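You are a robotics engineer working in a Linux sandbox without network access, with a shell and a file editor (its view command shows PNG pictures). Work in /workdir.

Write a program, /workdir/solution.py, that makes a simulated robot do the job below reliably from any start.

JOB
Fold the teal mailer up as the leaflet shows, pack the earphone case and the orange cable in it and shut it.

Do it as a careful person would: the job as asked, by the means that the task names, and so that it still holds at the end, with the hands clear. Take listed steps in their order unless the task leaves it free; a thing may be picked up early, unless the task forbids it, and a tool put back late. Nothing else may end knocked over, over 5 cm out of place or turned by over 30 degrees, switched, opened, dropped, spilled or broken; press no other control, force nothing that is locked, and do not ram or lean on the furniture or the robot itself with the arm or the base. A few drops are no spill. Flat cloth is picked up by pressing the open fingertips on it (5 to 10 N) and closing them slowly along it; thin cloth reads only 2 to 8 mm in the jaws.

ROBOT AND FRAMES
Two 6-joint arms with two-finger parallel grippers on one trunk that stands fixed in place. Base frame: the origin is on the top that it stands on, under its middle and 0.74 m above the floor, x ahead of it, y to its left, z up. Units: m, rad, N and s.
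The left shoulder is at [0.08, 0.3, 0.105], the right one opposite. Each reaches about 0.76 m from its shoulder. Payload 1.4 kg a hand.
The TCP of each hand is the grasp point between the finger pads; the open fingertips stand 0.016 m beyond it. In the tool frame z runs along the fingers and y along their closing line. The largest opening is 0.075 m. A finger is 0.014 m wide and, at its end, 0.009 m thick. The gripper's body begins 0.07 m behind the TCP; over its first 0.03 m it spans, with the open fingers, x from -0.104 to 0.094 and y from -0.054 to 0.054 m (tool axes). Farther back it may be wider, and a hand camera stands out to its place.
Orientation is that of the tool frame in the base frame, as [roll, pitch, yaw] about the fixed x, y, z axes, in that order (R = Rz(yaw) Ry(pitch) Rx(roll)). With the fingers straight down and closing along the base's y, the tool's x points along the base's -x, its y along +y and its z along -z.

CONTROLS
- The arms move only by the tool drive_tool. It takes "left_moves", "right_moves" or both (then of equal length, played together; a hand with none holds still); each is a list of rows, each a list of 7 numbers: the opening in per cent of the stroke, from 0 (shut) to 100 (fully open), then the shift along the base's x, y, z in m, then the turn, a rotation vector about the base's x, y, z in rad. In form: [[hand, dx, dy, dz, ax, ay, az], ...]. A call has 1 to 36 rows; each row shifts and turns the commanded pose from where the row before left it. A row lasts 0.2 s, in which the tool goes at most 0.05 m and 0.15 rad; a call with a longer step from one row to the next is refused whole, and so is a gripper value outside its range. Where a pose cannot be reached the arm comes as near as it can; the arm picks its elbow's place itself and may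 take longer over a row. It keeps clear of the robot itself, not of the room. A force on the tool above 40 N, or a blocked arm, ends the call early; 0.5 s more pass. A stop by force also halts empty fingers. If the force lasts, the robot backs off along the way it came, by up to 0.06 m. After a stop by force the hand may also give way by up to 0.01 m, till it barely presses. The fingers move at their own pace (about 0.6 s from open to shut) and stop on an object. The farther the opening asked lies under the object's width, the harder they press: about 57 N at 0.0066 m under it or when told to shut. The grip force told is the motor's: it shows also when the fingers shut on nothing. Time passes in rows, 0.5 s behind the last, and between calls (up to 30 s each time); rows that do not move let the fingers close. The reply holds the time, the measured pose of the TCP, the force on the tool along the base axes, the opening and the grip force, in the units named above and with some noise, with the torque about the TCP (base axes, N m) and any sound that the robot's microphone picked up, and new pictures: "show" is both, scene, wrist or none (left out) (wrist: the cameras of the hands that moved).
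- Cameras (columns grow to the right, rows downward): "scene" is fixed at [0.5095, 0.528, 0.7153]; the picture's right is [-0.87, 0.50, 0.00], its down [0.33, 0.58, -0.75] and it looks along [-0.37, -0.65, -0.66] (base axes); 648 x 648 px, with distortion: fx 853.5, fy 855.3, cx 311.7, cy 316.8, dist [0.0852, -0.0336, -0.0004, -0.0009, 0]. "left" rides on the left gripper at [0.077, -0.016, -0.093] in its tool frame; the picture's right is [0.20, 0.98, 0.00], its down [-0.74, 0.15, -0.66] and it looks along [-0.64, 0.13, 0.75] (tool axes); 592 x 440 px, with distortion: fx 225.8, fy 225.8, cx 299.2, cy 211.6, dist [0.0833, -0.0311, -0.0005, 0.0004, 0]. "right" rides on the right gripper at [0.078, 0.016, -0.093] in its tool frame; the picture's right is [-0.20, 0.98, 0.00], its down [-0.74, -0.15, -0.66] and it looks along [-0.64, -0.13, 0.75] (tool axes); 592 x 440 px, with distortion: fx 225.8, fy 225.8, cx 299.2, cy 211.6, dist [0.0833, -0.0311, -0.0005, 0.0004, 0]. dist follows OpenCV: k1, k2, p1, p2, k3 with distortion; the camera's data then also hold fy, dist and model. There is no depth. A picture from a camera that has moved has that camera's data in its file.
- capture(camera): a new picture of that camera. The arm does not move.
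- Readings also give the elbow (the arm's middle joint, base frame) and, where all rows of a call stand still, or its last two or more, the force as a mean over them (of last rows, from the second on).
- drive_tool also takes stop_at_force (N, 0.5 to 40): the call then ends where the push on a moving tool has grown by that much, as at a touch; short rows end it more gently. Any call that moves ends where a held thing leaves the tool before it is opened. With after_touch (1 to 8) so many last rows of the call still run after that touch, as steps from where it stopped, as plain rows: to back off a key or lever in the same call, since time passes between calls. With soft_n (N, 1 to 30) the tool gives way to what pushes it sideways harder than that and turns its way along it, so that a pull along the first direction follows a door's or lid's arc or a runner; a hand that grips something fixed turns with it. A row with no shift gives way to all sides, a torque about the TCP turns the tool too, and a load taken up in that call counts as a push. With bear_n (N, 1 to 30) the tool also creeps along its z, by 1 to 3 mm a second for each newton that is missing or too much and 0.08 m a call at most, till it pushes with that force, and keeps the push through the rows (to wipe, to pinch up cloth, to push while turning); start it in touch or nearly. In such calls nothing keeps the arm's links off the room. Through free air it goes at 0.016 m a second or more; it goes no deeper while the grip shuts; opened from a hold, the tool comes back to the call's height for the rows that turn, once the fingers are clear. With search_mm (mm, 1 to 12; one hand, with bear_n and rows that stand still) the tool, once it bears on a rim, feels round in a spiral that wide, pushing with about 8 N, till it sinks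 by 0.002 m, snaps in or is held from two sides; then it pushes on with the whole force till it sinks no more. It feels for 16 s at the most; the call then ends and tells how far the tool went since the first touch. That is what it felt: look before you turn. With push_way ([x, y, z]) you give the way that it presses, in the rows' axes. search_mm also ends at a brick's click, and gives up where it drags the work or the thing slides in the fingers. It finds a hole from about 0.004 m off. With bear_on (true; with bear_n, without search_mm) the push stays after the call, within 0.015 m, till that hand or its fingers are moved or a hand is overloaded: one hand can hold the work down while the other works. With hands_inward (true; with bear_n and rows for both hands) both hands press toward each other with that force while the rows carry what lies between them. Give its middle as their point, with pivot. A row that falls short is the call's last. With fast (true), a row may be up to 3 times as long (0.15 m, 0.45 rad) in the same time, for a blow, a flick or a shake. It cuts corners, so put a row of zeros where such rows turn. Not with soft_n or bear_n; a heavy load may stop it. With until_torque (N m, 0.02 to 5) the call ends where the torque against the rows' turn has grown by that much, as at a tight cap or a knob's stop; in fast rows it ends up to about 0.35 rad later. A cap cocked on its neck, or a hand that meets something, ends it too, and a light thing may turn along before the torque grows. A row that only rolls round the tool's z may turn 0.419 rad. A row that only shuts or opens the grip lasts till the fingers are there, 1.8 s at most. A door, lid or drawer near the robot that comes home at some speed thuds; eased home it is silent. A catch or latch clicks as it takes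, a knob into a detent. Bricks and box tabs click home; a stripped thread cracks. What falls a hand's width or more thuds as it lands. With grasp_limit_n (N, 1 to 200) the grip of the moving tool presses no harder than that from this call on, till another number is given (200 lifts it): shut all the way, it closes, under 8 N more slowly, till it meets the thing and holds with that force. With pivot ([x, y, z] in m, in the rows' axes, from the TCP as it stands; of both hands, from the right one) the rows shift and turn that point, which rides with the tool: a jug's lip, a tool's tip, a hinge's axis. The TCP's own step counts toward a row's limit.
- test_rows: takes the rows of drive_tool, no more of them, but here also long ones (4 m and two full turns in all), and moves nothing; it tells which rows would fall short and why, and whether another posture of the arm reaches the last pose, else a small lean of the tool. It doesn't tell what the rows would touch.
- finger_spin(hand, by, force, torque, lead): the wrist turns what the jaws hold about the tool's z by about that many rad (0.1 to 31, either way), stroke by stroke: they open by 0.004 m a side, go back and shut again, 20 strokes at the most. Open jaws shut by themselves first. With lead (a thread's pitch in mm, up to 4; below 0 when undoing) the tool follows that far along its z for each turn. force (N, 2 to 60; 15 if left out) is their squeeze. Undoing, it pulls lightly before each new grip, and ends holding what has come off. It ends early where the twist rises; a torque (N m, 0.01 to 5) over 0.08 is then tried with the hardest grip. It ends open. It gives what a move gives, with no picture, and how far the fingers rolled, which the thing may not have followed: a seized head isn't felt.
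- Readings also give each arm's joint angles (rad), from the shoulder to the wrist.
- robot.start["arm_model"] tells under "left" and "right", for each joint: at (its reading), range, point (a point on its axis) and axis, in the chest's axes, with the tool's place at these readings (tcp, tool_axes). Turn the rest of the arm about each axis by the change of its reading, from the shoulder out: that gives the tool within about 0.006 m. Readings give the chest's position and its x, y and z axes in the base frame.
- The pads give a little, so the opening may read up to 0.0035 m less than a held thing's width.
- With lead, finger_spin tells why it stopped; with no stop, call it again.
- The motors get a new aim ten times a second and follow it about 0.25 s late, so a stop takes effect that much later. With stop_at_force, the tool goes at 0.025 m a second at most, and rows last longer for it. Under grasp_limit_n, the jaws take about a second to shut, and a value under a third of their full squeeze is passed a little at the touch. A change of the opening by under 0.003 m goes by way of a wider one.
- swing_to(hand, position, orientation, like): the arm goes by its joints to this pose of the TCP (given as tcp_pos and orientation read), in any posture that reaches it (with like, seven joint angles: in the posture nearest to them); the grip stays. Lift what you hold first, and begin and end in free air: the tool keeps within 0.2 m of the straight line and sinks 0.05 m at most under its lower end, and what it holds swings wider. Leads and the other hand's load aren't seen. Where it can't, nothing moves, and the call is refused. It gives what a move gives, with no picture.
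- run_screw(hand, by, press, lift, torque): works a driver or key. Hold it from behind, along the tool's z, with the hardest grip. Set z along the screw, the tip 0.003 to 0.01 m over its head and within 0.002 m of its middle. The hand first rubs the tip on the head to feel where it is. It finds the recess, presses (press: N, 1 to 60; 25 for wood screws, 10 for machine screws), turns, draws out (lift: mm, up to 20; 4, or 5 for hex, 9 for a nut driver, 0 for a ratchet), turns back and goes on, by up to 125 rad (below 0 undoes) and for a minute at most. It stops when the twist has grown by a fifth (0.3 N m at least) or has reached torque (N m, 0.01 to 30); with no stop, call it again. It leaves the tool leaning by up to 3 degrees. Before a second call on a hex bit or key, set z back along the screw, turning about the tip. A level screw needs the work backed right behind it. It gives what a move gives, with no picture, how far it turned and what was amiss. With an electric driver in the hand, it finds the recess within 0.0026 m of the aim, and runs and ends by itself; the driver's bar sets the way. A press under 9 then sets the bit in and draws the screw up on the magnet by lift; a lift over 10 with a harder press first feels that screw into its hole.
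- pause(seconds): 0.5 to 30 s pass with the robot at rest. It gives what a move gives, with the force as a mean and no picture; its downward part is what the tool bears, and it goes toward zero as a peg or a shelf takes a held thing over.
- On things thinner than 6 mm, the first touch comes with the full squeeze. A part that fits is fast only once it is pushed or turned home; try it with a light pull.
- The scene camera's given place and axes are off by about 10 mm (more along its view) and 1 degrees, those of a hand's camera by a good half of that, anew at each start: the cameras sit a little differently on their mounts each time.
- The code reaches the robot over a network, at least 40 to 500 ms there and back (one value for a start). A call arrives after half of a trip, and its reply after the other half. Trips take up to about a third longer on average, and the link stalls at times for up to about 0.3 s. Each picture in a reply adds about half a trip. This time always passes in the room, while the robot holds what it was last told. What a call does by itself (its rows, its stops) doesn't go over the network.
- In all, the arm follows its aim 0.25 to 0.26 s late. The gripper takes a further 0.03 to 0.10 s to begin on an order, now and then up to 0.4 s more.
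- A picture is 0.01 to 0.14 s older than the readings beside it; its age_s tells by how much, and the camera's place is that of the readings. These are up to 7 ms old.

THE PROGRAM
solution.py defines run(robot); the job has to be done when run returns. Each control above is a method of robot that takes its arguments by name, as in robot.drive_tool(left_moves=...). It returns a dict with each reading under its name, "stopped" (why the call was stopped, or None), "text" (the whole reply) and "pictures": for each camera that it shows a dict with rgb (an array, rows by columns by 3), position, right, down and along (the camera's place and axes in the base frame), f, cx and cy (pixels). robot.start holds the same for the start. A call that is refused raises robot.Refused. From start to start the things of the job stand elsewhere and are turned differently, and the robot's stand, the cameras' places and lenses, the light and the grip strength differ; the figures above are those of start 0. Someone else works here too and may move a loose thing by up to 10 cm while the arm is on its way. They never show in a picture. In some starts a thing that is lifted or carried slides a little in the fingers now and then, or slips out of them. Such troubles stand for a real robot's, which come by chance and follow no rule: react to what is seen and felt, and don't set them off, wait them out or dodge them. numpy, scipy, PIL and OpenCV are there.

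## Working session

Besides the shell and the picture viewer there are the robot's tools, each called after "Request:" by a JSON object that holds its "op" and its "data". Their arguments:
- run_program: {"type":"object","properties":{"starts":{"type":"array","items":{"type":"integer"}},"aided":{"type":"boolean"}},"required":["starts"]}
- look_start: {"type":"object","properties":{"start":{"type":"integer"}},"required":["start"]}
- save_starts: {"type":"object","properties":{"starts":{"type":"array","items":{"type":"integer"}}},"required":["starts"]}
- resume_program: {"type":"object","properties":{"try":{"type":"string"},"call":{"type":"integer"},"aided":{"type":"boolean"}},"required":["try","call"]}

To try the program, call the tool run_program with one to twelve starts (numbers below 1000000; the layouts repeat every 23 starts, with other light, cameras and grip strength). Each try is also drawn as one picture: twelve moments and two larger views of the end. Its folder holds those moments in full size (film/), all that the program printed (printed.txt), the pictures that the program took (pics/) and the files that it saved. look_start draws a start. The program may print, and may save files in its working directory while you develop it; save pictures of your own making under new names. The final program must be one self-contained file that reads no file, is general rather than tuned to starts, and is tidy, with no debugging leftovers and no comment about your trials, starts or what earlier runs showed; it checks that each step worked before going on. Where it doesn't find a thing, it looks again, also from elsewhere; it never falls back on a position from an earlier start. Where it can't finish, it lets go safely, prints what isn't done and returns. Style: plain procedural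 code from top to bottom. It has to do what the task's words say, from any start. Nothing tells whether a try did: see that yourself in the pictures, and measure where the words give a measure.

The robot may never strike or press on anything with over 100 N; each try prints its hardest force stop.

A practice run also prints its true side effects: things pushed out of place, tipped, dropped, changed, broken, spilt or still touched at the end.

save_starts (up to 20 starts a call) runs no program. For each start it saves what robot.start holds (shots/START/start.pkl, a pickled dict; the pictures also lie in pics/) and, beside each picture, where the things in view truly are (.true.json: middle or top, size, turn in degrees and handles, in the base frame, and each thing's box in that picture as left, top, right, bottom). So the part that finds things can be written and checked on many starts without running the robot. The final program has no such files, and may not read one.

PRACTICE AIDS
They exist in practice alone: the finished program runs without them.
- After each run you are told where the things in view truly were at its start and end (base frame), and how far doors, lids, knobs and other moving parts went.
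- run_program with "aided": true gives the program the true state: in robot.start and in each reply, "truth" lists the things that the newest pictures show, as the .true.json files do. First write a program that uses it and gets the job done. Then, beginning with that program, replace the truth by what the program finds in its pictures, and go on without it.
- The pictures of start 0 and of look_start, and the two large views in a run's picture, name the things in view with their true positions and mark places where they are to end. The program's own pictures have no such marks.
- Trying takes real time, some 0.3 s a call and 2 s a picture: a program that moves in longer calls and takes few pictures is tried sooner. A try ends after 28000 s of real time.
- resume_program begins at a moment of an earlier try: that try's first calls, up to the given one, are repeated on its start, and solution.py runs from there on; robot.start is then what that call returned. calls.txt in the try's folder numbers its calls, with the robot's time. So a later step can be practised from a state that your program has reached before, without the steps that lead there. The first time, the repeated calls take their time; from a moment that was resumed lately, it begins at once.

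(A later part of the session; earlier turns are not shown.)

Request:
{"op": "run_program", "data": {"starts": [133,134,128,130,131,155,123,126,129,116,115,120], "aided": true}}

```text
start 133: the program ran to its end; ended at 810 s after 498 calls; force stops 0; side effects: none; picture: runs/106_start133/film.png
truly, at the start (base frame, m): teal mailer middle [0.192, -0.151, 0.002], turned 69.0 degrees; earphone case middle [0.161, 0.177, 0.01], turned 73.0 degrees; teal mailer inside top [0.188, -0.15, 0.003], turned 69.0 degrees; orange cable middle [0.213, -0.431, 0.009], turned -179.0 degrees; yellow cloth middle [0.181, -0.615, 0.006]; teal mailer left inner wall middle [0.123, -0.333, 0.002], turned to 0.0 degrees (shut 90.0, open 0.0); teal mailer left wall top middle [0.135, -0.301, 0.002], turned to 0.0 degrees (shut 90.0, open 0.0); teal mailer left front ear middle [0.232, -0.29, 0.002], turned to -0.0 degrees (shut 90.0, open 0.0); teal mailer left outer wall middle [0.148, -0.268, 0.002], turned to -0.0 degrees (shut 90.0, open 0.0); blue towel middle [-0.093, -0.617, 0.01]; teal mailer left back ear middle [0.07, -0.228, 0.002], turned to 0.0 degrees (shut 90.0, open 0.0); teal mailer front wall middle [0.274, -0.183, 0.002], turned to 0.0 degrees (shut 90.0, open 0.0); teal mailer right outer wall middle [0.237, -0.035, 0.002], turned to -0.0 degrees (shut 90.0, open 0.0); teal mailer right front ear middle [0.314, -0.075, 0.002], turned to -0.0 degrees (shut 90.0, open 0.0); teal mailer left lid wing middle [-0.009, -0.188, 0.002], turned to 0.0 degrees (shut 90.0, open 0.0); teal mailer right back ear middle [0.152, -0.013, 0.002], turned to 0.0 degrees (shut 90.0, open 0.0)
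truly, at the end (base frame, m): teal mailer right wall top middle [0.311, 0.101, 0.065], turned to 86.5 degrees (shut 90.0, open 0.0); teal mailer right outer wall middle [0.311, 0.104, 0.033], turned to 89.5 degrees (shut 90.0, open 0.0); teal mailer left wall top middle [0.318, -0.08, 0.065], turned to 86.3 degrees (shut 90.0, open 0.0); teal mailer right inner wall middle [0.311, 0.097, 0.034], turned to 92.8 degrees (shut 90.0, open 0.0); teal mailer right lid wing middle [0.307, 0.087, 0.04], turned to 103.1 degrees (shut 90.0, open 0.0); teal mailer right front ear middle [0.346, 0.102, 0.034], turned to 89.6 degrees (shut 90.0, open 0.0); teal mailer left outer wall middle [0.318, -0.083, 0.033], turned to 89.5 degrees (shut 90.0, open 0.0); teal mailer left inner wall middle [0.317, -0.076, 0.034], turned to 93.0 degrees (shut 90.0, open 0.0); teal mailer left front ear middle [0.352, -0.078, 0.034], turned to 89.6 degrees (shut 90.0, open 0.0); teal mailer lid middle [0.31, 0.01, 0.062], turned to 94.5 degrees (shut 90.0, open 0.0); teal mailer back wall middle [0.257, 0.008, 0.033], turned to 87.9 degrees (shut 90.0, open 0.0); teal mailer tuck flap middle [0.367, 0.012, 0.032], turned to 84.5 degrees (shut 90.0, open 0.0); teal mailer front wall middle [0.374, 0.012, 0.033], turned to 83.7 degrees (shut 90.0, open 0.0); yellow cloth middle [0.181, -0.615, 0.006]
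truly, parts that move: teal mailer left inner wall turns from 90 (shut) to 0 (open) degrees: 0 at the start, 0 to 110.8 on the way, 93 at the end; teal mailer left wall top turns from 90 (shut) to 0 (open) degrees: 0 at the start, 0 to 91.2 on the way, 86.3 at the end; teal mailer left front ear turns from 90 (shut) to 0 (open) degrees: -0 at the start, -35.2 to 169.4 on the way, 89.6 at the end; teal mailer left outer wall turns from 90 (shut) to 0 (open) degrees: -0 at the start, -0 to 91 on the way, 89.5 at the end; teal mailer left back ear turns from 90 (shut) to 0 (open) degrees: 0 at the start, -70.7 to 166.7 on the way, 89.5 at the end; teal mailer front wall turns from 90 (shut) to 0 (open) degrees: 0 at the start, -1.6 to 150.1 on the way, 83.7 at the end; teal mailer right outer wall turns from 90 (shut) to 0 (open) degrees: -0 at the start, -0.1 to 90.9 on the way, 89.5 at the end; teal mailer right front ear turns from 90 (shut) to 0 (open) degrees: -0 at the start, -41.2 to 153.9 on the way, 89.6 at the end

start 134: the program ran to its end; ended at 798 s after 492 calls; force stops 0; side effects: none; picture: runs/106_start134/film.png
truly, at the start (base frame, m): teal mailer middle [0.257, -0.153, 0.002], turned 69.0 degrees; earphone case middle [0.131, 0.174, 0.01], turned 73.0 degrees; teal mailer inside top [0.253, -0.152, 0.003], turned 69.0 degrees; orange cable middle [0.136, -0.447, 0.009], turned -179.0 degrees; teal mailer left front ear middle [0.298, -0.292, 0.002], turned to -0.0 degrees (shut 90.0, open 0.0); teal mailer front wall middle [0.339, -0.184, 0.002], turned to 0.0 degrees (shut 90.0, open 0.0); teal mailer left outer wall middle [0.213, -0.27, 0.002], turned to -0.0 degrees (shut 90.0, open 0.0); teal mailer left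 wall top middle [0.201, -0.303, 0.002], turned to 0.0 degrees (shut 90.0, open 0.0); teal mailer left inner wall middle [0.189, -0.335, 0.002], turned to 0.0 degrees (shut 90.0, open 0.0); teal mailer right front ear middle [0.379, -0.076, 0.002], turned to -0.0 degrees (shut 90.0, open 0.0); teal mailer right inner wall middle [0.325, 0.028, 0.002], turned to 0.0 degrees (shut 90.0, open 0.0); teal mailer left back ear middle [0.135, -0.23, 0.002], turned to 0.0 degrees (shut 90.0, open 0.0); teal mailer right outer wall middle [0.301, -0.036, 0.002], turned to -0.0 degrees (shut 90.0, open 0.0); teal mailer back wall middle [0.174, -0.122, 0.002], turned to -0.0 degrees (shut 90.0, open 0.0); teal mailer right wall top middle [0.313, -0.004, 0.002], turned to 0.0 degrees (shut 90.0, open 0.0); teal mailer right back ear middle [0.216, -0.015, 0.002], turned to 0.0 degrees (shut 90.0, open 0.0)
truly, at the end (base frame, m): teal mailer right wall top middle [0.316, 0.111, 0.065], turned to 85.9 degrees (shut 90.0, open 0.0); teal mailer right outer wall middle [0.316, 0.114, 0.033], turned to 89.5 degrees (shut 90.0, open 0.0); teal mailer right inner wall middle [0.317, 0.107, 0.034], turned to 93.4 degrees (shut 90.0, open 0.0); teal mailer right front ear middle [0.351, 0.114, 0.034], turned to 89.6 degrees (shut 90.0, open 0.0); teal mailer left wall top middle [0.331, -0.069, 0.065], turned to 83.0 degrees (shut 90.0, open 0.0); teal mailer right lid wing middle [0.313, 0.097, 0.04], turned to 103.1 degrees (shut 90.0, open 0.0); teal mailer left outer wall middle [0.331, -0.072, 0.033], turned to 89.6 degrees (shut 90.0, open 0.0); teal mailer left inner wall middle [0.33, -0.065, 0.034], turned to 96.3 degrees (shut 90.0, open 0.0); teal mailer left front ear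 middle [0.366, -0.066, 0.034], turned to 89.5 degrees (shut 90.0, open 0.0); teal mailer lid middle [0.319, 0.021, 0.062], turned to 95.0 degrees (shut 90.0, open 0.0); teal mailer back wall middle [0.266, 0.016, 0.033], turned to 87.4 degrees (shut 90.0, open 0.0); teal mailer tuck flap middle [0.375, 0.025, 0.032], turned to 84.0 degrees (shut 90.0, open 0.0); teal mailer front wall middle [0.383, 0.026, 0.033], turned to 83.6 degrees (shut 90.0, open 0.0); yellow cloth middle [0.181, -0.615, 0.006]
truly, parts that move: teal mailer left front ear turns from 90 (shut) to 0 (open) degrees: -0 at the start, -58.2 to 166.6 on the way, 89.5 at the end; teal mailer front wall turns from 90 (shut) to 0 (open) degrees: 0 at the start, -1.6 to 156.6 on the way, 83.6 at the end; teal mailer left outer wall turns from 90 (shut) to 0 (open) degrees: -0 at the start, -0 to 91 on the way, 89.6 at the end; teal mailer left wall top turns from 90 (shut) to 0 (open) degrees: 0 at the start, 0 to 97 on the way, 83 at the end; teal mailer left inner wall turns from 90 (shut) to 0 (open) degrees: 0 at the start, 0 to 111.1 on the way, 96.3 at the end; teal mailer right front ear turns from 90 (shut) to 0 (open) degrees: -0 at the start, -64 to 159.9 on the way, 89.6 at the end; teal mailer right inner wall turns from 90 (shut) to 0 (open) degrees: 0 at the start, 0 to 110.8 on the way, 93.4 at the end; teal mailer left back ear turns from 90 (shut) to 0 (open) degrees: 0 at the start, -61.8 to 170.4 on the way, 89.5 at the end

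start 128: the program ran to its end; ended at 804 s after 487 calls; force stops 0; side effects: none; picture: runs/106_start128/film.png
truly, at the start (base frame, m): teal mailer middle [0.227, -0.117, 0.002], turned 98.0 degrees; earphone case middle [0.14, 0.186, 0.01], turned 88.0 degrees; teal mailer inside top [0.223, -0.118, 0.003], turned 98.0 degrees; orange cable middle [0.196, -0.425, 0.009], turned -176.0 degrees; yellow cloth middle [0.181, -0.615, 0.006]; blue towel middle [-0.093, -0.617, 0.01]; teal mailer right inner wall middle [0.201, 0.075, 0.002], turned to 0.0 degrees (shut 90.0, open 0.0); teal mailer right front ear middle [0.297, 0.008, 0.002], turned to -0.0 degrees (shut 90.0, open 0.0); teal mailer right wall top middle [0.205, 0.041, 0.002], turned to 0.0 degrees (shut 90.0, open 0.0); teal mailer left inner wall middle [0.254, -0.31, 0.002], turned to 0.0 degrees (shut 90.0, open 0.0); teal mailer right outer wall middle [0.21, 0.006, 0.002], turned to -0.0 degrees (shut 90.0, open 0.0); teal mailer left wall top middle [0.249, -0.276, 0.002], turned to 0.0 degrees (shut 90.0, open 0.0); teal mailer left back ear middle [0.157, -0.243, 0.002], turned to 0.0 degrees (shut 90.0, open 0.0); teal mailer left outer wall middle [0.245, -0.241, 0.002], turned to -0.0 degrees (shut 90.0, open 0.0); teal mailer left lid wing middle [0.069, -0.246, 0.002], turned to 0.0 degrees (shut 90.0, open 0.0); teal mailer front wall middle [0.314, -0.105, 0.002], turned to 0.0 degrees (shut 90.0, open 0.0)
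truly, at the end (base frame, m): teal mailer middle [0.274, 0.011, 0.002], turned 94.0 degrees; teal mailer right wall top middle [0.268, 0.101, 0.065], turned to 87.1 degrees (shut 90.0, open 0.0); teal mailer right outer wall middle [0.268, 0.104, 0.033], turned to 89.5 degrees (shut 90.0, open 0.0); teal mailer right front ear middle [0.303, 0.103, 0.034], turned to 89.6 degrees (shut 90.0, open 0.0); teal mailer right inner wall middle [0.268, 0.097, 0.034], turned to 92.2 degrees (shut 90.0, open 0.0); teal mailer left wall top middle [0.28, -0.079, 0.065], turned to 85.9 degrees (shut 90.0, open 0.0); teal mailer right lid wing middle [0.264, 0.087, 0.04], turned to 103.1 degrees (shut 90.0, open 0.0); teal mailer left outer wall middle [0.281, -0.082, 0.033], turned to 89.5 degrees (shut 90.0, open 0.0); teal mailer left inner wall middle [0.28, -0.075, 0.034], turned to 93.5 degrees (shut 90.0, open 0.0); teal mailer left front ear middle [0.315, -0.076, 0.034], turned to 89.6 degrees (shut 90.0, open 0.0); teal mailer lid middle [0.27, 0.011, 0.062], turned to 94.4 degrees (shut 90.0, open 0.0); teal mailer back wall middle [0.217, 0.007, 0.033], turned to 88.0 degrees (shut 90.0, open 0.0); teal mailer tuck flap middle [0.326, 0.015, 0.032], turned to 84.7 degrees (shut 90.0, open 0.0); teal mailer front wall middle [0.334, 0.015, 0.033], turned to 83.7 degrees (shut 90.0, open 0.0); yellow cloth middle [0.181, -0.615, 0.006]
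truly, parts that move: teal mailer right inner wall turns from 90 (shut) to 0 (open) degrees: 0 at the start, 0 to 110.4 on the way, 92.2 at the end; teal mailer right front ear turns from 90 (shut) to 0 (open) degrees: -0 at the start, -41.4 to 160.2 on the way, 89.6 at the end; teal mailer right wall top turns from 90 (shut) to 0 (open) degrees: 0 at the start, 0 to 97.9 on the way, 87.1 at the end; teal mailer left inner wall turns from 90 (shut) to 0 (open) degrees: 0 at the start, 0 to 110.6 on the way, 93.5 at the end; teal mailer right outer wall turns from 90 (shut) to 0 (open) degrees: -0 at the start, -0.1 to 90.7 on the way, 89.5 at the end; teal mailer left wall top turns from 90 (shut) to 0 (open) degrees: 0 at the start, 0 to 92.1 on the way, 85.9 at the end; teal mailer left back ear turns from 90 (shut) to 0 (open) degrees: 0 at the start, -71.8 to 172 on the way, 89.5 at the end; teal mailer left outer wall turns from 90 (shut) to 0 (open) degrees: -0 at the start, -0 to 91.2 on the way, 89.5 at the end

start 130: the program ran to its end; ended at 812 s after 467 calls; force stops 0; side effects: none; picture: runs/106_start130/film.png
truly, at the start (base frame, m): teal mailer middle [0.247, 0.07, 0.002], turned 121.0 degrees; earphone case middle [0.208, 0.341, 0.01], turned 81.0 degrees; orange cable middle [0.255, -0.263, 0.009], turned 170.0 degrees; teal mailer right front ear middle [0.263, 0.213, 0.002], turned to -0.0 degrees (shut 90.0, open 0.0); teal mailer front wall middle [0.323, 0.115, 0.002], turned to 0.0 degrees (shut 90.0, open 0.0); teal mailer left inner wall middle [0.346, -0.097, 0.002], turned to 0.0 degrees (shut 90.0, open 0.0); teal mailer left wall top middle [0.329, -0.068, 0.002], turned to 0.0 degrees (shut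 90.0, open 0.0); teal mailer right outer wall middle [0.184, 0.177, 0.002], turned to -0.0 degrees (shut 90.0, open 0.0); teal mailer right wall top middle [0.166, 0.207, 0.002], turned to 0.0 degrees (shut 90.0, open 0.0); teal mailer right inner wall middle [0.149, 0.237, 0.002], turned to 0.0 degrees (shut 90.0, open 0.0); teal mailer left outer wall middle [0.311, -0.038, 0.002], turned to -0.0 degrees (shut 90.0, open 0.0); yellow cloth middle [0.181, -0.465, 0.006]; teal mailer left front ear middle [0.381, 0.015, 0.002], turned to -0.0 degrees (shut 90.0, open 0.0); teal mailer left back ear middle [0.232, -0.073, 0.002], turned to 0.0 degrees (shut 90.0, open 0.0); teal mailer left lid wing middle [0.151, -0.11, 0.002], turned to 0.0 degrees (shut 90.0, open 0.0); teal mailer right back ear middle [0.114, 0.125, 0.002], turned to 0.0 degrees (shut 90.0, open 0.0)
truly, at the end (base frame, m): teal mailer middle [0.296, 0.013, 0.002], turned 90.0 degrees; teal mailer right wall top middle [0.296, 0.103, 0.065], turned to 86.6 degrees (shut 90.0, open 0.0); teal mailer right outer wall middle [0.296, 0.106, 0.033], turned to 89.5 degrees (shut 90.0, open 0.0); teal mailer right inner wall middle [0.296, 0.099, 0.034], turned to 92.7 degrees (shut 90.0, open 0.0); teal mailer left wall top middle [0.297, -0.077, 0.065], turned to 85.0 degrees (shut 90.0, open 0.0); teal mailer right front ear middle [0.331, 0.103, 0.034], turned to 89.6 degrees (shut 90.0, open 0.0); teal mailer right lid wing middle [0.289, 0.09, 0.039], turned to 103.1 degrees (shut 90.0, open 0.0); teal mailer left outer wall middle [0.297, -0.081, 0.033], turned to 89.5 degrees (shut 90.0, open 0.0); yellow cloth middle [0.181, -0.465, 0.006]; teal mailer left inner wall middle [0.297, -0.074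, 0.034], turned to 94.3 degrees (shut 90.0, open 0.0); teal mailer left front ear middle [0.332, -0.077, 0.034], turned to 89.6 degrees (shut 90.0, open 0.0); teal mailer lid middle [0.29, 0.013, 0.062], turned to 96.4 degrees (shut 90.0, open 0.0); teal mailer back wall middle [0.238, 0.013, 0.033], turned to 86.0 degrees (shut 90.0, open 0.0); teal mailer tuck flap middle [0.347, 0.013, 0.032], turned to 82.5 degrees (shut 90.0, open 0.0); teal mailer front wall middle [0.356, 0.013, 0.033], turned to 83.6 degrees (shut 90.0, open 0.0); blue towel middle [-0.093, -0.467, 0.01]
truly, parts that move: teal mailer right front ear turns from 90 (shut) to 0 (open) degrees: -0 at the start, -39.6 to 158 on the way, 89.6 at the end; teal mailer front wall turns from 90 (shut) to 0 (open) degrees: 0 at the start, -1.6 to 149.7 on the way, 83.6 at the end; teal mailer left inner wall turns from 90 (shut) to 0 (open) degrees: 0 at the start, 0 to 110.6 on the way, 94.3 at the end; teal mailer left wall top turns from 90 (shut) to 0 (open) degrees: 0 at the start, 0 to 91.6 on the way, 85 at the end; teal mailer right outer wall turns from 90 (shut) to 0 (open) degrees: -0 at the start, -0.1 to 90.9 on the way, 89.5 at the end; teal mailer right wall top turns from 90 (shut) to 0 (open) degrees: 0 at the start, 0 to 98 on the way, 86.6 at the end; teal mailer right inner wall turns from 90 (shut) to 0 (open) degrees: 0 at the start, 0 to 109.9 on the way, 92.7 at the end; teal mailer left outer wall turns from 90 (shut) to 0 (open) degrees: -0 at the start, -0 to 90.9 on the way, 89.5 at the end

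start 131: the program ran to its end; ended at 722 s after 486 calls; force stops 0; side effects: none; picture: runs/106_start131/film.png
truly, at the start (base frame, m): teal mailer middle [0.182, -0.076, 0.002], turned 77.0 degrees; earphone case middle [0.148, 0.215, 0.01], turned 98.0 degrees; teal mailer inside top [0.179, -0.075, 0.003], turned 77.0 degrees; orange cable middle [0.228, -0.438, 0.009], turned 178.0 degrees; yellow cloth middle [0.181, -0.615, 0.006]; teal mailer right inner wall middle [0.226, 0.113, 0.002], turned to 0.0 degrees (shut 90.0, open 0.0); blue towel middle [-0.093, -0.617, 0.01]; teal mailer right wall top middle [0.218, 0.08, 0.002], turned to 0.0 degrees (shut 90.0, open 0.0); teal mailer left inner wall middle [0.139, -0.265, 0.002], turned to 0.0 degrees (shut 90.0, open 0.0); teal mailer right front ear middle [0.292, 0.017, 0.002], turned to -0.0 degrees (shut 90.0, open 0.0); teal mailer right outer wall middle [0.21, 0.046, 0.002], turned to -0.0 degrees (shut 90.0, open 0.0); teal mailer left wall top middle [0.147, -0.232, 0.002], turned to 0.0 degrees (shut 90.0, open 0.0); teal mailer left front ear middle [0.241, -0.207, 0.002], turned to -0.0 degrees (shut 90.0, open 0.0); teal mailer left outer wall middle [0.155, -0.198, 0.002], turned to -0.0 degrees (shut 90.0, open 0.0); teal mailer right back ear middle [0.123, 0.056, 0.002], turned to 0.0 degrees (shut 90.0, open 0.0); teal mailer left back ear middle [0.072, -0.169, 0.002], turned to 0.0 degrees (shut 90.0, open 0.0)
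truly, at the end (base frame, m): teal mailer middle [0.299, 0.0, 0.002], turned 90.0 degrees; teal mailer right wall top middle [0.3, 0.09, 0.065], turned to 88.0 degrees (shut 90.0, open 0.0); teal mailer left wall top middle [0.299, -0.09, 0.065], turned to 84.3 degrees (shut 90.0, open 0.0); teal mailer right outer wall middle [0.3, 0.093, 0.033], turned to 89.5 degrees (shut 90.0, open 0.0); teal mailer left outer wall middle [0.299, -0.094, 0.033], turned to 89.5 degrees (shut 90.0, open 0.0); teal mailer right inner wall middle [0.3, 0.086, 0.034], turned to 91.4 degrees (shut 90.0, open 0.0); teal mailer left inner wall middle [0.299, -0.086, 0.034], turned to 95.0 degrees (shut 90.0, open 0.0); teal mailer right lid wing middle [0.294, 0.077, 0.039], turned to 103.0 degrees (shut 90.0, open 0.0); teal mailer right front ear middle [0.334, 0.09, 0.034], turned to 89.5 degrees (shut 90.0, open 0.0); teal mailer left front ear middle [0.334, -0.09, 0.034], turned to 89.5 degrees (shut 90.0, open 0.0); teal mailer lid middle [0.294, 0.0, 0.062], turned to 95.3 degrees (shut 90.0, open 0.0); teal mailer back wall middle [0.241, 0.0, 0.033], turned to 87.1 degrees (shut 90.0, open 0.0); teal mailer tuck flap middle [0.351, 0.0, 0.032], turned to 83.7 degrees (shut 90.0, open 0.0); teal mailer front wall middle [0.359, 0.0, 0.033], turned to 83.7 degrees (shut 90.0, open 0.0); yellow cloth middle [0.181, -0.615, 0.006]
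truly, parts that move: teal mailer right inner wall turns from 90 (shut) to 0 (open) degrees: 0 at the start, 0 to 111.3 on the way, 91.4 at the end; teal mailer right wall top turns from 90 (shut) to 0 (open) degrees: 0 at the start, 0 to 98.1 on the way, 88 at the end; teal mailer left inner wall turns from 90 (shut) to 0 (open) degrees: 0 at the start, 0 to 111.4 on the way, 95 at the end; teal mailer right front ear turns from 90 (shut) to 0 (open) degrees: -0 at the start, -63.7 to 160.3 on the way, 89.5 at the end; teal mailer right outer wall turns from 90 (shut) to 0 (open) degrees: -0 at the start, -0.1 to 90.9 on the way, 89.5 at the end; teal mailer left wall top turns from 90 (shut) to 0 (open) degrees: 0 at the start, 0 to 91.7 on the way, 84.3 at the end; teal mailer left front ear turns from 90 (shut) to 0 (open) degrees: -0 at the start, -57.3 to 159.8 on the way, 89.5 at the end; teal mailer left outer wall turns from 90 (shut) to 0 (open) degrees: -0 at the start, -0 to 91.1 on the way, 89.5 at the end

start 155: the program ran to its end; ended at 230 s after 122 calls; force stops 0; side effects: parcel on the floor; picture: runs/106_start155/film.png
truly, at the start (base frame, m): teal mailer middle [0.151, -0.102, 0.002], turned 113.0 degrees; earphone case middle [0.151, 0.207, 0.01], turned 90.0 degrees; teal mailer inside top [0.147, -0.103, 0.003], turned 113.0 degrees; orange cable middle [0.187, -0.385, 0.009], turned 162.0 degrees; yellow cloth middle [0.131, -0.615, 0.006]; blue towel middle [-0.143, -0.617, 0.01]; teal mailer right front ear middle [0.185, 0.038, 0.002], turned to -0.0 degrees (shut 90.0, open 0.0); teal mailer left inner wall middle [0.228, -0.28, 0.002], turned to 0.0 degrees (shut 90.0, open 0.0); teal mailer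 left wall top middle [0.214, -0.249, 0.002], turned to 0.0 degrees (shut 90.0, open 0.0); teal mailer right inner wall middle [0.074, 0.076, 0.002], turned to 0.0 degrees (shut 90.0, open 0.0); teal mailer right wall top middle [0.087, 0.045, 0.002], turned to 0.0 degrees (shut 90.0, open 0.0); teal mailer left lid wing middle [0.032, -0.268, 0.002], turned to 0.0 degrees (shut 90.0, open 0.0); teal mailer left back ear middle [0.117, -0.242, 0.002], turned to 0.0 degrees (shut 90.0, open 0.0); teal mailer front wall middle [0.231, -0.067, 0.002], turned to 0.0 degrees (shut 90.0, open 0.0); teal mailer right outer wall middle [0.101, 0.013, 0.002], turned to -0.0 degrees (shut 90.0, open 0.0); teal mailer left outer wall middle [0.2, -0.217, 0.002], turned to -0.0 degrees (shut 90.0, open 0.0)
truly, at the end (base frame, m): teal mailer middle [0.418, 0.108, -0.724], turned 70.0 degrees; earphone case middle [0.218, 0.305, 0.01], turned 101.0 degrees; orange cable middle [0.187, -0.385, 0.009], turned 162.0 degrees; yellow cloth middle [0.131, -0.615, 0.006]
truly, parts that move: teal mailer right front ear turns from 90 (shut) to 0 (open) degrees: -0 at the start, -0 to 0.1 on the way, -0 at the end; teal mailer left inner wall turns from 90 (shut) to 0 (open) degrees: 0 at the start, 0 to 0 on the way, 0 at the end; teal mailer left wall top turns from 90 (shut) to 0 (open) degrees: 0 at the start, 0 to 0 on the way, 0 at the end; teal mailer right inner wall turns from 90 (shut) to 0 (open) degrees: 0 at the start, -0.1 to 0 on the way, -0.1 at the end; teal mailer right wall top turns from 90 (shut) to 0 (open) degrees: 0 at the start, -0.1 to 0 on the way, -0.1 at the end; teal mailer left lid wing turns from 90 (shut) to 0 (open) degrees: 0 at the start, 0 to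 9.9 on the way, 8.5 at the end; teal mailer left back ear turns from 90 (shut) to 0 (open) degrees: 0 at the start, 0 to 0.4 on the way, 0.4 at the end; teal mailer front wall turns from 90 (shut) to 0 (open) degrees: 0 at the start, -0.8 to 0 on the way, -0.7 at the end

start 123: the program ran to its end; ended at 874 s after 513 calls; force stops 0; side effects: none; picture: runs/106_start123/film.png
truly, at the start (base frame, m): teal mailer middle [0.185, -0.133, 0.002], turned 81.0 degrees; earphone case middle [0.196, 0.221, 0.01], turned 85.0 degrees; teal mailer inside top [0.181, -0.132, 0.003], turned 81.0 degrees; orange cable middle [0.142, -0.425, 0.009], turned -155.0 degrees; yellow cloth middle [0.181, -0.615, 0.006]; blue towel middle [-0.093, -0.617, 0.01]; teal mailer left inner wall middle [0.155, -0.325, 0.002], turned to 0.0 degrees (shut 90.0, open 0.0); teal mailer left wall top middle [0.16, -0.291, 0.002], turned to 0.0 degrees (shut 90.0, open 0.0); teal mailer right inner wall middle [0.216, 0.059, 0.002], turned to 0.0 degrees (shut 90.0, open 0.0); teal mailer right wall top middle [0.211, 0.025, 0.002], turned to 0.0 degrees (shut 90.0, open 0.0); teal mailer left outer wall middle [0.166, -0.256, 0.002], turned to -0.0 degrees (shut 90.0, open 0.0); teal mailer left back ear middle [0.082, -0.233, 0.002], turned to 0.0 degrees (shut 90.0, open 0.0); teal mailer right front ear middle [0.289, -0.033, 0.002], turned to -0.0 degrees (shut 90.0, open 0.0); teal mailer right outer wall middle [0.205, -0.01, 0.002], turned to -0.0 degrees (shut 90.0, open 0.0); teal mailer left front ear middle [0.253, -0.26, 0.002], turned to -0.0 degrees (shut 90.0, open 0.0); teal mailer left lid wing middle [-0.004, -0.209, 0.002], turned to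 0.0 degrees (shut 90.0, open 0.0)
truly, at the end (base frame, m): teal mailer left wall top middle [0.316, -0.093, 0.065], turned to 83.1 degrees (shut 90.0, open 0.0); teal mailer right wall top middle [0.313, 0.087, 0.065], turned to 86.5 degrees (shut 90.0, open 0.0); teal mailer left outer wall middle [0.316, -0.096, 0.033], turned to 89.6 degrees (shut 90.0, open 0.0); teal mailer right outer wall middle [0.313, 0.091, 0.033], turned to 89.5 degrees (shut 90.0, open 0.0); teal mailer left inner wall middle [0.316, -0.089, 0.034], turned to 96.2 degrees (shut 90.0, open 0.0); teal mailer right inner wall middle [0.313, 0.084, 0.034], turned to 92.8 degrees (shut 90.0, open 0.0); teal mailer right lid wing middle [0.307, 0.074, 0.039], turned to 103.2 degrees (shut 90.0, open 0.0); teal mailer right front ear middle [0.348, 0.088, 0.034], turned to 89.5 degrees (shut 90.0, open 0.0); teal mailer left front ear middle [0.351, -0.092, 0.034], turned to 89.5 degrees (shut 90.0, open 0.0); teal mailer lid middle [0.309, -0.003, 0.062], turned to 95.7 degrees (shut 90.0, open 0.0); teal mailer back wall middle [0.256, -0.004, 0.033], turned to 86.7 degrees (shut 90.0, open 0.0); teal mailer tuck flap middle [0.366, -0.002, 0.032], turned to 83.2 degrees (shut 90.0, open 0.0); teal mailer front wall middle [0.375, -0.002, 0.033], turned to 83.6 degrees (shut 90.0, open 0.0); yellow cloth middle [0.181, -0.615, 0.006]
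truly, parts that move: teal mailer left inner wall turns from 90 (shut) to 0 (open) degrees: 0 at the start, 0 to 110.9 on the way, 96.2 at the end; teal mailer left wall top turns from 90 (shut) to 0 (open) degrees: 0 at the start, 0 to 90.5 on the way, 83.1 at the end; teal mailer right inner wall turns from 90 (shut) to 0 (open) degrees: 0 at the start, 0 to 110.1 on the way, 92.8 at the end; teal mailer right wall top turns from 90 (shut) to 0 (open) degrees: 0 at the start, 0 to 98.4 on the way, 86.5 at the end; teal mailer left outer wall turns from 90 (shut) to 0 (open) degrees: -0 at the start, -0 to 91.2 on the way, 89.6 at the end; teal mailer left back ear turns from 90 (shut) to 0 (open) degrees: 0 at the start, -68.5 to 169.9 on the way, 89.5 at the end; teal mailer right front ear turns from 90 (shut) to 0 (open) degrees: -0 at the start, -44.1 to 162.3 on the way, 89.5 at the end; teal mailer right outer wall turns from 90 (shut) to 0 (open) degrees: -0 at the start, -0.1 to 90.7 on the way, 89.5 at the end

start 126: the program ran to its end; ended at 432 s after 243 calls; force stops 0; side effects: none; picture: runs/106_start126/film.png
truly, at the start (base frame, m): teal mailer middle [0.231, -0.186, 0.002], turned 55.0 degrees; earphone case middle [0.147, 0.177, 0.01], turned 77.0 degrees; teal mailer inside top [0.228, -0.184, 0.003], turned 55.0 degrees; orange cable middle [0.149, -0.448, 0.009], turned -159.0 degrees; teal mailer front wall middle [0.303, -0.236, 0.002], turned to 0.0 degrees (shut 90.0, open 0.0); teal mailer right front ear middle [0.368, -0.141, 0.002], turned to -0.0 degrees (shut 90.0, open 0.0); teal mailer left front ear middle [0.237, -0.33, 0.002], turned to -0.0 degrees (shut 90.0, open 0.0); teal mailer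 right outer wall middle [0.302, -0.083, 0.002], turned to -0.0 degrees (shut 90.0, open 0.0); teal mailer left outer wall middle [0.16, -0.289, 0.002], turned to -0.0 degrees (shut 90.0, open 0.0); teal mailer right wall top middle [0.322, -0.055, 0.002], turned to 0.0 degrees (shut 90.0, open 0.0); teal mailer left wall top middle [0.14, -0.318, 0.002], turned to 0.0 degrees (shut 90.0, open 0.0); teal mailer right inner wall middle [0.342, -0.026, 0.002], turned to 0.0 degrees (shut 90.0, open 0.0); teal mailer left inner wall middle [0.121, -0.346, 0.002], turned to 0.0 degrees (shut 90.0, open 0.0); teal mailer back wall middle [0.159, -0.136, 0.002], turned to -0.0 degrees (shut 90.0, open 0.0); teal mailer right back ear middle [0.225, -0.042, 0.002], turned to 0.0 degrees (shut 90.0, open 0.0); teal mailer left back ear middle [0.094, -0.231, 0.002], turned to 0.0 degrees (shut 90.0, open 0.0)
truly, at the end (base frame, m): teal mailer middle [0.305, 0.186, 0.015], turned 124.0 degrees; teal mailer inside top [0.301, 0.184, 0.016], turned 124.0 degrees; orange cable middle [0.149, -0.448, 0.009], turned -159.0 degrees; teal mailer right inner wall middle [0.199, 0.341, 0.052], turned to 21.5 degrees (shut 90.0, open 0.0); teal mailer right wall top middle [0.217, 0.318, 0.034], turned to 0.5 degrees (shut 90.0, open 0.0); teal mailer right front ear middle [0.281, 0.274, 0.054], turned to 93.2 degrees (shut 90.0, open 0.0); teal mailer right outer wall middle [0.236, 0.289, 0.027], turned to 8.6 degrees (shut 90.0, open 0.0); teal mailer right lid wing middle [0.192, 0.229, 0.133], turned to -0.4 degrees (shut 90.0, open 0.0); teal mailer right back ear middle [0.229, 0.236, 0.047], turned to 102.2 degrees (shut 90.0, open 0.0); teal mailer front wall middle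 [0.351, 0.214, 0.051], turned to 88.4 degrees (shut 90.0, open 0.0); teal mailer lid middle [0.25, 0.142, 0.126], turned to 0.2 degrees (shut 90.0, open 0.0); teal mailer tuck flap middle [0.245, 0.133, 0.208], turned to 1.3 degrees (shut 90.0, open 0.0); teal mailer back wall middle [0.256, 0.152, 0.041], turned to 88.5 degrees (shut 90.0, open 0.0); teal mailer left front ear middle [0.384, 0.121, 0.043], turned to 76.1 degrees (shut 90.0, open 0.0); teal mailer left back ear middle [0.323, 0.095, 0.037], turned to 101.6 degrees (shut 90.0, open 0.0); teal mailer left lid wing middle [0.31, 0.056, 0.121], turned to 8.4 degrees (shut 90.0, open 0.0)
truly, parts that move: teal mailer front wall turns from 90 (shut) to 0 (open) degrees: 0 at the start, -1.6 to 156.2 on the way, 88.4 at the end; teal mailer right front ear turns from 90 (shut) to 0 (open) degrees: -0 at the start, -62.8 to 159.4 on the way, 93.2 at the end; teal mailer left front ear turns from 90 (shut) to 0 (open) degrees: -0 at the start, -56.4 to 158.8 on the way, 76.1 at the end; teal mailer right outer wall turns from 90 (shut) to 0 (open) degrees: -0 at the start, -0.1 to 45.2 on the way, 8.6 at the end; teal mailer left outer wall turns from 90 (shut) to 0 (open) degrees: -0 at the start, -0 to 13.1 on the way, 8 at the end; teal mailer right wall top turns from 90 (shut) to 0 (open) degrees: 0 at the start, -3.7 to 13.1 on the way, 0.5 at the end; teal mailer left wall top turns from 90 (shut) to 0 (open) degrees: 0 at the start, 0 to 2.1 on the way, 1.3 at the end; teal mailer right inner wall turns from 90 (shut) to 0 (open) degrees: 0 at the start, -5.6 to 47.3 on the way, 21.5 at the end

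start 129: the program ran to its end; ended at 725 s after 479 calls; force stops 0; side effects: none; picture: runs/106_start129/film.png
truly, at the start (base frame, m): teal mailer middle [0.239, -0.132, 0.002], turned 124.0 degrees; earphone case middle [0.205, 0.201, 0.01], turned 113.0 degrees; teal mailer inside top [0.236, -0.134, 0.003], turned 124.0 degrees; orange cable middle [0.211, -0.439, 0.009], turned -172.0 degrees; yellow cloth middle [0.181, -0.615, 0.006]; blue towel middle [-0.093, -0.617, 0.01]; teal mailer right front ear middle [0.246, 0.012, 0.002], turned to -0.0 degrees (shut 90.0, open 0.0); teal mailer left lid wing middle [0.154, -0.317, 0.002], turned to 0.0 degrees (shut 90.0, open 0.0); teal mailer left back ear middle [0.232, -0.276, 0.002], turned to 0.0 degrees (shut 90.0, open 0.0); teal mailer right inner wall middle [0.13, 0.029, 0.002], turned to 0.0 degrees (shut 90.0, open 0.0); teal mailer left inner wall middle [0.348, -0.292, 0.002], turned to -0.0 degrees (shut 90.0, open 0.0); teal mailer right wall top middle [0.149, 0.0, 0.002], turned to 0.0 degrees (shut 90.0, open 0.0); teal mailer front wall middle [0.311, -0.082, 0.002], turned to 0.0 degrees (shut 90.0, open 0.0); teal mailer tuck flap middle [0.027, -0.277, 0.002], turned to -0.0 degrees (shut 90.0, open 0.0); teal mailer right outer wall middle [0.169, -0.028, 0.002], turned to -0.0 degrees (shut 90.0, open 0.0); teal mailer left wall top middle [0.329, -0.264, 0.002], turned to -0.0 degrees (shut 90.0, open 0.0)
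truly, at the end (base frame, m): teal mailer middle [0.31, 0.002, 0.002], turned 89.0 degrees; teal mailer right wall top middle [0.312, 0.093, 0.065], turned to 86.2 degrees (shut 90.0, open 0.0); teal mailer right outer wall middle [0.312, 0.096, 0.033], turned to 89.5 degrees (shut 90.0, open 0.0); teal mailer right inner wall middle [0.312, 0.089, 0.034], turned to 93.1 degrees (shut 90.0, open 0.0); teal mailer left wall top middle [0.307, -0.088, 0.065], turned to 83.2 degrees (shut 90.0, open 0.0); teal mailer right lid wing middle [0.305, 0.079, 0.039], turned to 102.9 degrees (shut 90.0, open 0.0); teal mailer right front ear middle [0.347, 0.091, 0.034], turned to 89.6 degrees (shut 90.0, open 0.0); teal mailer left outer wall middle [0.307, -0.091, 0.033], turned to 89.6 degrees (shut 90.0, open 0.0); teal mailer left inner wall middle [0.307, -0.084, 0.034], turned to 96.1 degrees (shut 90.0, open 0.0); teal mailer left front ear middle [0.342, -0.089, 0.034], turned to 89.5 degrees (shut 90.0, open 0.0); teal mailer lid middle [0.304, 0.002, 0.062], turned to 96.0 degrees (shut 90.0, open 0.0); teal mailer back wall middle [0.251, 0.004, 0.033], turned to 86.4 degrees (shut 90.0, open 0.0); teal mailer tuck flap middle [0.361, 0.001, 0.032], turned to 82.9 degrees (shut 90.0, open 0.0); teal mailer front wall middle [0.369, 0.001, 0.033], turned to 83.6 degrees (shut 90.0, open 0.0); yellow cloth middle [0.181, -0.615, 0.006]
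truly, parts that move: teal mailer right front ear turns from 90 (shut) to 0 (open) degrees: -0 at the start, -31.4 to 166.2 on the way, 89.6 at the end; teal mailer left lid wing turns from 90 (shut) to 0 (open) degrees: 0 at the start, -2.9 to 172 on the way, 103.2 at the end; teal mailer left back ear turns from 90 (shut) to 0 (open) degrees: 0 at the start, -71.3 to 166.6 on the way, 89.5 at the end; teal mailer right inner wall turns from 90 (shut) to 0 (open) degrees: 0 at the start, 0 to 111.1 on the way, 93.1 at the end; teal mailer left inner wall turns from 90 (shut) to 0 (open) degrees: -0 at the start, -0 to 110.6 on the way, 96.1 at the end; teal mailer right wall top turns from 90 (shut) to 0 (open) degrees: 0 at the start, 0 to 98.1 on the way, 86.2 at the end; teal mailer front wall turns from 90 (shut) to 0 (open) degrees: 0 at the start, -1.2 to 147.8 on the way, 83.6 at the end; teal mailer tuck flap turns from 90 (shut) to 0 (open) degrees: -0 at the start, -0.9 to 115.2 on the way, 82.9 at the end

start 116: the program ran to its end; ended at 717 s after 473 calls; force stops 0; side effects: none; picture: runs/106_start116/film.png
truly, at the start (base frame, m): teal mailer middle [0.215, 0.088, 0.002], turned 58.0 degrees; earphone case middle [0.202, 0.36, 0.01], turned 111.0 degrees; teal mailer inside top [0.212, 0.09, 0.003], turned 58.0 degrees; orange cable middle [0.177, -0.243, 0.009], turned 172.0 degrees; yellow cloth middle [0.181, -0.465, 0.006]; teal mailer left front ear middle [0.227, -0.055, 0.002], turned to -0.0 degrees (shut 90.0, open 0.0); teal mailer right lid wing middle [0.124, 0.271, 0.002], turned to 0.0 degrees (shut 90.0, open 0.0); teal mailer front wall middle [0.289, 0.041, 0.002], turned to 0.0 degrees (shut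 90.0, open 0.0); teal mailer right inner wall middle [0.319, 0.252, 0.002], turned to 0.0 degrees (shut 90.0, open 0.0); teal mailer left inner wall middle [0.112, -0.076, 0.002], turned to 0.0 degrees (shut 90.0, open 0.0); teal mailer left wall top middle [0.13, -0.047, 0.002], turned to 0.0 degrees (shut 90.0, open 0.0); teal mailer right back ear middle [0.203, 0.232, 0.002], turned to 0.0 degrees (shut 90.0, open 0.0); teal mailer left outer wall middle [0.149, -0.018, 0.002], turned to -0.0 degrees (shut 90.0, open 0.0); teal mailer right wall top middle [0.301, 0.223, 0.002], turned to 0.0 degrees (shut 90.0, open 0.0); teal mailer right outer wall middle [0.282, 0.194, 0.002], turned to -0.0 degrees (shut 90.0, open 0.0)
truly, at the end (base frame, m): teal mailer middle [0.292, 0.007, 0.002], turned 97.0 degrees; teal mailer right wall top middle [0.282, 0.096, 0.065], turned to 88.4 degrees (shut 90.0, open 0.0); teal mailer right outer wall middle [0.281, 0.1, 0.033], turned to 89.5 degrees (shut 90.0, open 0.0); teal mailer right front ear middle [0.316, 0.1, 0.034], turned to 89.5 degrees (shut 90.0, open 0.0); teal mailer left wall top middle [0.303, -0.083, 0.065], turned to 81.7 degrees (shut 90.0, open 0.0); teal mailer right inner wall middle [0.282, 0.092, 0.034], turned to 90.9 degrees (shut 90.0, open 0.0); teal mailer left outer wall middle [0.303, -0.086, 0.033], turned to 89.6 degrees (shut 90.0, open 0.0); teal mailer left inner wall middle [0.302, -0.079, 0.035], turned to 97.5 degrees (shut 90.0, open 0.0); yellow cloth middle [0.181, -0.465, 0.006]; teal mailer left front ear middle [0.338, -0.079, 0.034], turned to 89.5 degrees (shut 90.0, open 0.0); teal mailer lid middle [0.287, 0.006, 0.062], turned to 95.4 degrees (shut 90.0, open 0.0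); teal mailer tuck flap middle [0.344, 0.013, 0.032], turned to 83.6 degrees (shut 90.0, open 0.0); teal mailer front wall middle [0.352, 0.014, 0.033], turned to 83.8 degrees (shut 90.0, open 0.0); teal mailer back wall middle [0.235, 0.0, 0.033], turned to 87.0 degrees (shut 90.0, open 0.0); blue towel middle [-0.093, -0.467, 0.01]
truly, parts that move: teal mailer left front ear turns from 90 (shut) to 0 (open) degrees: -0 at the start, -36.5 to 162.8 on the way, 89.5 at the end; teal mailer right lid wing turns from 90 (shut) to 0 (open) degrees: 0 at the start, -0.1 to 172 on the way, 103 at the end; teal mailer front wall turns from 90 (shut) to 0 (open) degrees: 0 at the start, -1.3 to 150.2 on the way, 83.8 at the end; teal mailer right inner wall turns from 90 (shut) to 0 (open) degrees: 0 at the start, 0 to 112 on the way, 90.9 at the end; teal mailer left inner wall turns from 90 (shut) to 0 (open) degrees: 0 at the start, 0 to 112.5 on the way, 97.5 at the end; teal mailer left wall top turns from 90 (shut) to 0 (open) degrees: 0 at the start, 0 to 92.3 on the way, 81.7 at the end; teal mailer right back ear turns from 90 (shut) to 0 (open) degrees: 0 at the start, -59.9 to 172 on the way, 89.5 at the end; teal mailer left outer wall turns from 90 (shut) to 0 (open) degrees: -0 at the start, -0 to 91 on the way, 89.6 at the end

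start 115: the program ran to its end; ended at 888 s after 490 calls; force stops 0; side effects: none; picture: runs/106_start115/film.png
truly, at the start (base frame, m): teal mailer middle [0.174, -0.049, 0.002], turned 110.0 degrees; earphone case middle [0.202, 0.185, 0.01], turned 103.0 degrees; teal mailer inside top [0.17, -0.05, 0.003], turned 110.0 degrees; orange cable middle [0.159, -0.437, 0.009], turned -174.0 degrees; teal mailer left inner wall middle [0.241, -0.231, 0.002], turned to 0.0 degrees (shut 90.0, open 0.0); teal mailer left wall top middle [0.229, -0.199, 0.002], turned to 0.0 degrees (shut 90.0, open 0.0); teal mailer left front ear middle [0.295, -0.127, 0.002], turned to -0.0 degrees (shut 90.0, open 0.0); teal mailer left outer wall middle [0.217, -0.166, 0.002], turned to -0.0 degrees (shut 90.0, open 0.0); teal mailer left back ear middle [0.132, -0.187, 0.002], turned to 0.0 degrees (shut 90.0, open 0.0); teal mailer front wall middle [0.256, -0.019, 0.002], turned to 0.0 degrees (shut 90.0, open 0.0); teal mailer right inner wall middle [0.107, 0.133, 0.002], turned to 0.0 degrees (shut 90.0, open 0.0); teal mailer left lid wing middle [0.046, -0.208, 0.002], turned to 0.0 degrees (shut 90.0, open 0.0); teal mailer back wall middle [0.091, -0.079, 0.002], turned to -0.0 degrees (shut 90.0, open 0.0); yellow cloth middle [0.181, -0.615, 0.006]; teal mailer lid middle [0.01, -0.109, 0.002], turned to -0.0 degrees (shut 90.0, open 0.0)
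truly, at the end (base frame, m): teal mailer middle [0.311, 0.006, 0.002], turned 94.0 degrees; teal mailer right wall top middle [0.305, 0.096, 0.065], turned to 85.4 degrees (shut 90.0, open 0.0); teal mailer left wall top middle [0.318, -0.084, 0.065], turned to 82.4 degrees (shut 90.0, open 0.0); teal mailer right outer wall middle [0.305, 0.1, 0.033], turned to 89.6 degrees (shut 90.0, open 0.0); teal mailer right inner wall middle [0.305, 0.092, 0.034], turned to 93.9 degrees (shut 90.0, open 0.0); teal mailer right front ear middle [0.34, 0.098, 0.034], turned to 89.8 degrees (shut 90.0, open 0.0); teal mailer left outer wall middle [0.318, -0.087, 0.033], turned to 89.6 degrees (shut 90.0, open 0.0); teal mailer right lid wing middle [0.302, 0.083, 0.039], turned to 102.5 degrees (shut 90.0, open 0.0); teal mailer left inner wall middle [0.317, -0.08, 0.034], turned to 96.9 degrees (shut 90.0, open 0.0); teal mailer left front ear middle [0.353, -0.081, 0.034], turned to 89.6 degrees (shut 90.0, open 0.0); teal mailer lid middle [0.308, 0.006, 0.062], turned to 93.7 degrees (shut 90.0, open 0.0); teal mailer back wall middle [0.254, 0.002, 0.033], turned to 88.7 degrees (shut 90.0, open 0.0); teal mailer tuck flap middle [0.364, 0.01, 0.032], turned to 85.5 degrees (shut 90.0, open 0.0); teal mailer front wall middle [0.371, 0.01, 0.033], turned to 83.4 degrees (shut 90.0, open 0.0); yellow cloth middle [0.181, -0.615, 0.006]
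truly, parts that move: teal mailer left inner wall turns from 90 (shut) to 0 (open) degrees: 0 at the start, 0 to 111.2 on the way, 96.9 at the end; teal mailer left wall top turns from 90 (shut) to 0 (open) degrees: 0 at the start, 0 to 92.7 on the way, 82.4 at the end; teal mailer left front ear turns from 90 (shut) to 0 (open) degrees: -0 at the start, -40.6 to 160.9 on the way, 89.6 at the end; teal mailer left outer wall turns from 90 (shut) to 0 (open) degrees: -0 at the start, -0 to 91.1 on the way, 89.6 at the end; teal mailer left back ear turns from 90 (shut) to 0 (open) degrees: 0 at the start, -69.1 to 172 on the way, 89.5 at the end; teal mailer front wall turns from 90 (shut) to 0 (open) degrees: 0 at the start, -1.7 to 151.1 on the way, 83.4 at the end; teal mailer right inner wall turns from 90 (shut) to 0 (open) degrees: 0 at the start, 0 to 110.6 on the way, 93.9 at the end; teal mailer left lid wing turns from 90 (shut) to 0 (open) degrees: 0 at the start, -5.1 to 172 on the way, 103.2 at the end

start 120: the program ran to its end; ended at 790 s after 487 calls; force stops 0; side effects: none; picture: runs/106_start120/film.png
truly, at the start (base frame, m): teal mailer middle [0.24, -0.095, 0.002], turned 106.0 degrees; earphone case middle [0.168, 0.185, 0.01], turned 120.0 degrees; teal mailer inside top [0.236, -0.096, 0.003], turned 106.0 degrees; orange cable middle [0.144, -0.433, 0.009], turned 154.0 degrees; yellow cloth middle [0.181, -0.615, 0.006]; blue towel middle [-0.093, -0.617, 0.01]; teal mailer right front ear middle [0.292, 0.04, 0.002], turned to -0.0 degrees (shut 90.0, open 0.0); teal mailer right outer wall middle [0.206, 0.025, 0.002], turned to -0.0 degrees (shut 90.0, open 0.0); teal mailer front wall middle [0.324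, -0.071, 0.002], turned to 0.0 degrees (shut 90.0, open 0.0); teal mailer left lid wing middle [0.101, -0.244, 0.002], turned to 0.0 degrees (shut 90.0, open 0.0); teal mailer right back ear middle [0.125, -0.008, 0.002], turned to 0.0 degrees (shut 90.0, open 0.0); teal mailer left inner wall middle [0.294, -0.281, 0.002], turned to 0.0 degrees (shut 90.0, open 0.0); teal mailer left back ear middle [0.188, -0.229, 0.002], turned to 0.0 degrees (shut 90.0, open 0.0)
truly, at the end (base frame, m): teal mailer middle [0.317, 0.011, 0.002], turned 91.0 degrees; teal mailer right wall top middle [0.316, 0.101, 0.065], turned to 86.2 degrees (shut 90.0, open 0.0); teal mailer right outer wall middle [0.316, 0.104, 0.033], turned to 89.5 degrees (shut 90.0, open 0.0); teal mailer right inner wall middle [0.316, 0.097, 0.034], turned to 93.1 degrees (shut 90.0, open 0.0); teal mailer left wall top middle [0.318, -0.079, 0.065], turned to 85.0 degrees (shut 90.0, open 0.0); teal mailer right lid wing middle [0.311, 0.088, 0.039], turned to 103.1 degrees (shut 90.0, open 0.0); teal mailer right front ear middle [0.351, 0.101, 0.034], turned to 89.5 degrees (shut 90.0, open 0.0); teal mailer left outer wall middle [0.318, -0.083, 0.033], turned to 89.5 degrees (shut 90.0, open 0.0); teal mailer left inner wall middle [0.318, -0.076, 0.034], turned to 94.3 degrees (shut 90.0, open 0.0); teal mailer left front ear middle [0.353, -0.079, 0.034], turned to 89.5 degrees (shut 90.0, open 0.0); teal mailer lid middle [0.312, 0.011, 0.062], turned to 95.4 degrees (shut 90.0, open 0.0); teal mailer back wall middle [0.259, 0.01, 0.033], turned to 87.0 degrees (shut 90.0, open 0.0); teal mailer tuck flap middle [0.369, 0.011, 0.032], turned to 83.6 degrees (shut 90.0, open 0.0); teal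 mailer front wall middle [0.377, 0.011, 0.033], turned to 83.6 degrees (shut 90.0, open 0.0); yellow cloth middle [0.181, -0.615, 0.006]
truly, parts that move: teal mailer right front ear turns from 90 (shut) to 0 (open) degrees: -0 at the start, -64.5 to 158.4 on the way, 89.5 at the end; teal mailer right outer wall turns from 90 (shut) to 0 (open) degrees: -0 at the start, -0.1 to 90.7 on the way, 89.5 at the end; teal mailer front wall turns from 90 (shut) to 0 (open) degrees: 0 at the start, -1.4 to 156.8 on the way, 83.6 at the end; teal mailer left lid wing turns from 90 (shut) to 0 (open) degrees: 0 at the start, -4.1 to 172 on the way, 103.2 at the end; teal mailer right back ear turns from 90 (shut) to 0 (open) degrees: 0 at the start, -66.1 to 172 on the way, 89.5 at the end; teal mailer left inner wall turns from 90 (shut) to 0 (open) degrees: 0 at the start, 0 to 110 on the way, 94.3 at the end; teal mailer left back ear turns from 90 (shut) to 0 (open) degrees: 0 at the start, -66.1 to 170.7 on the way, 89.5 at the end; teal mailer left wall top turns from 90 (shut) to 0 (open) degrees: 0 at the start, 0 to 92.9 on the way, 85 at the end
```

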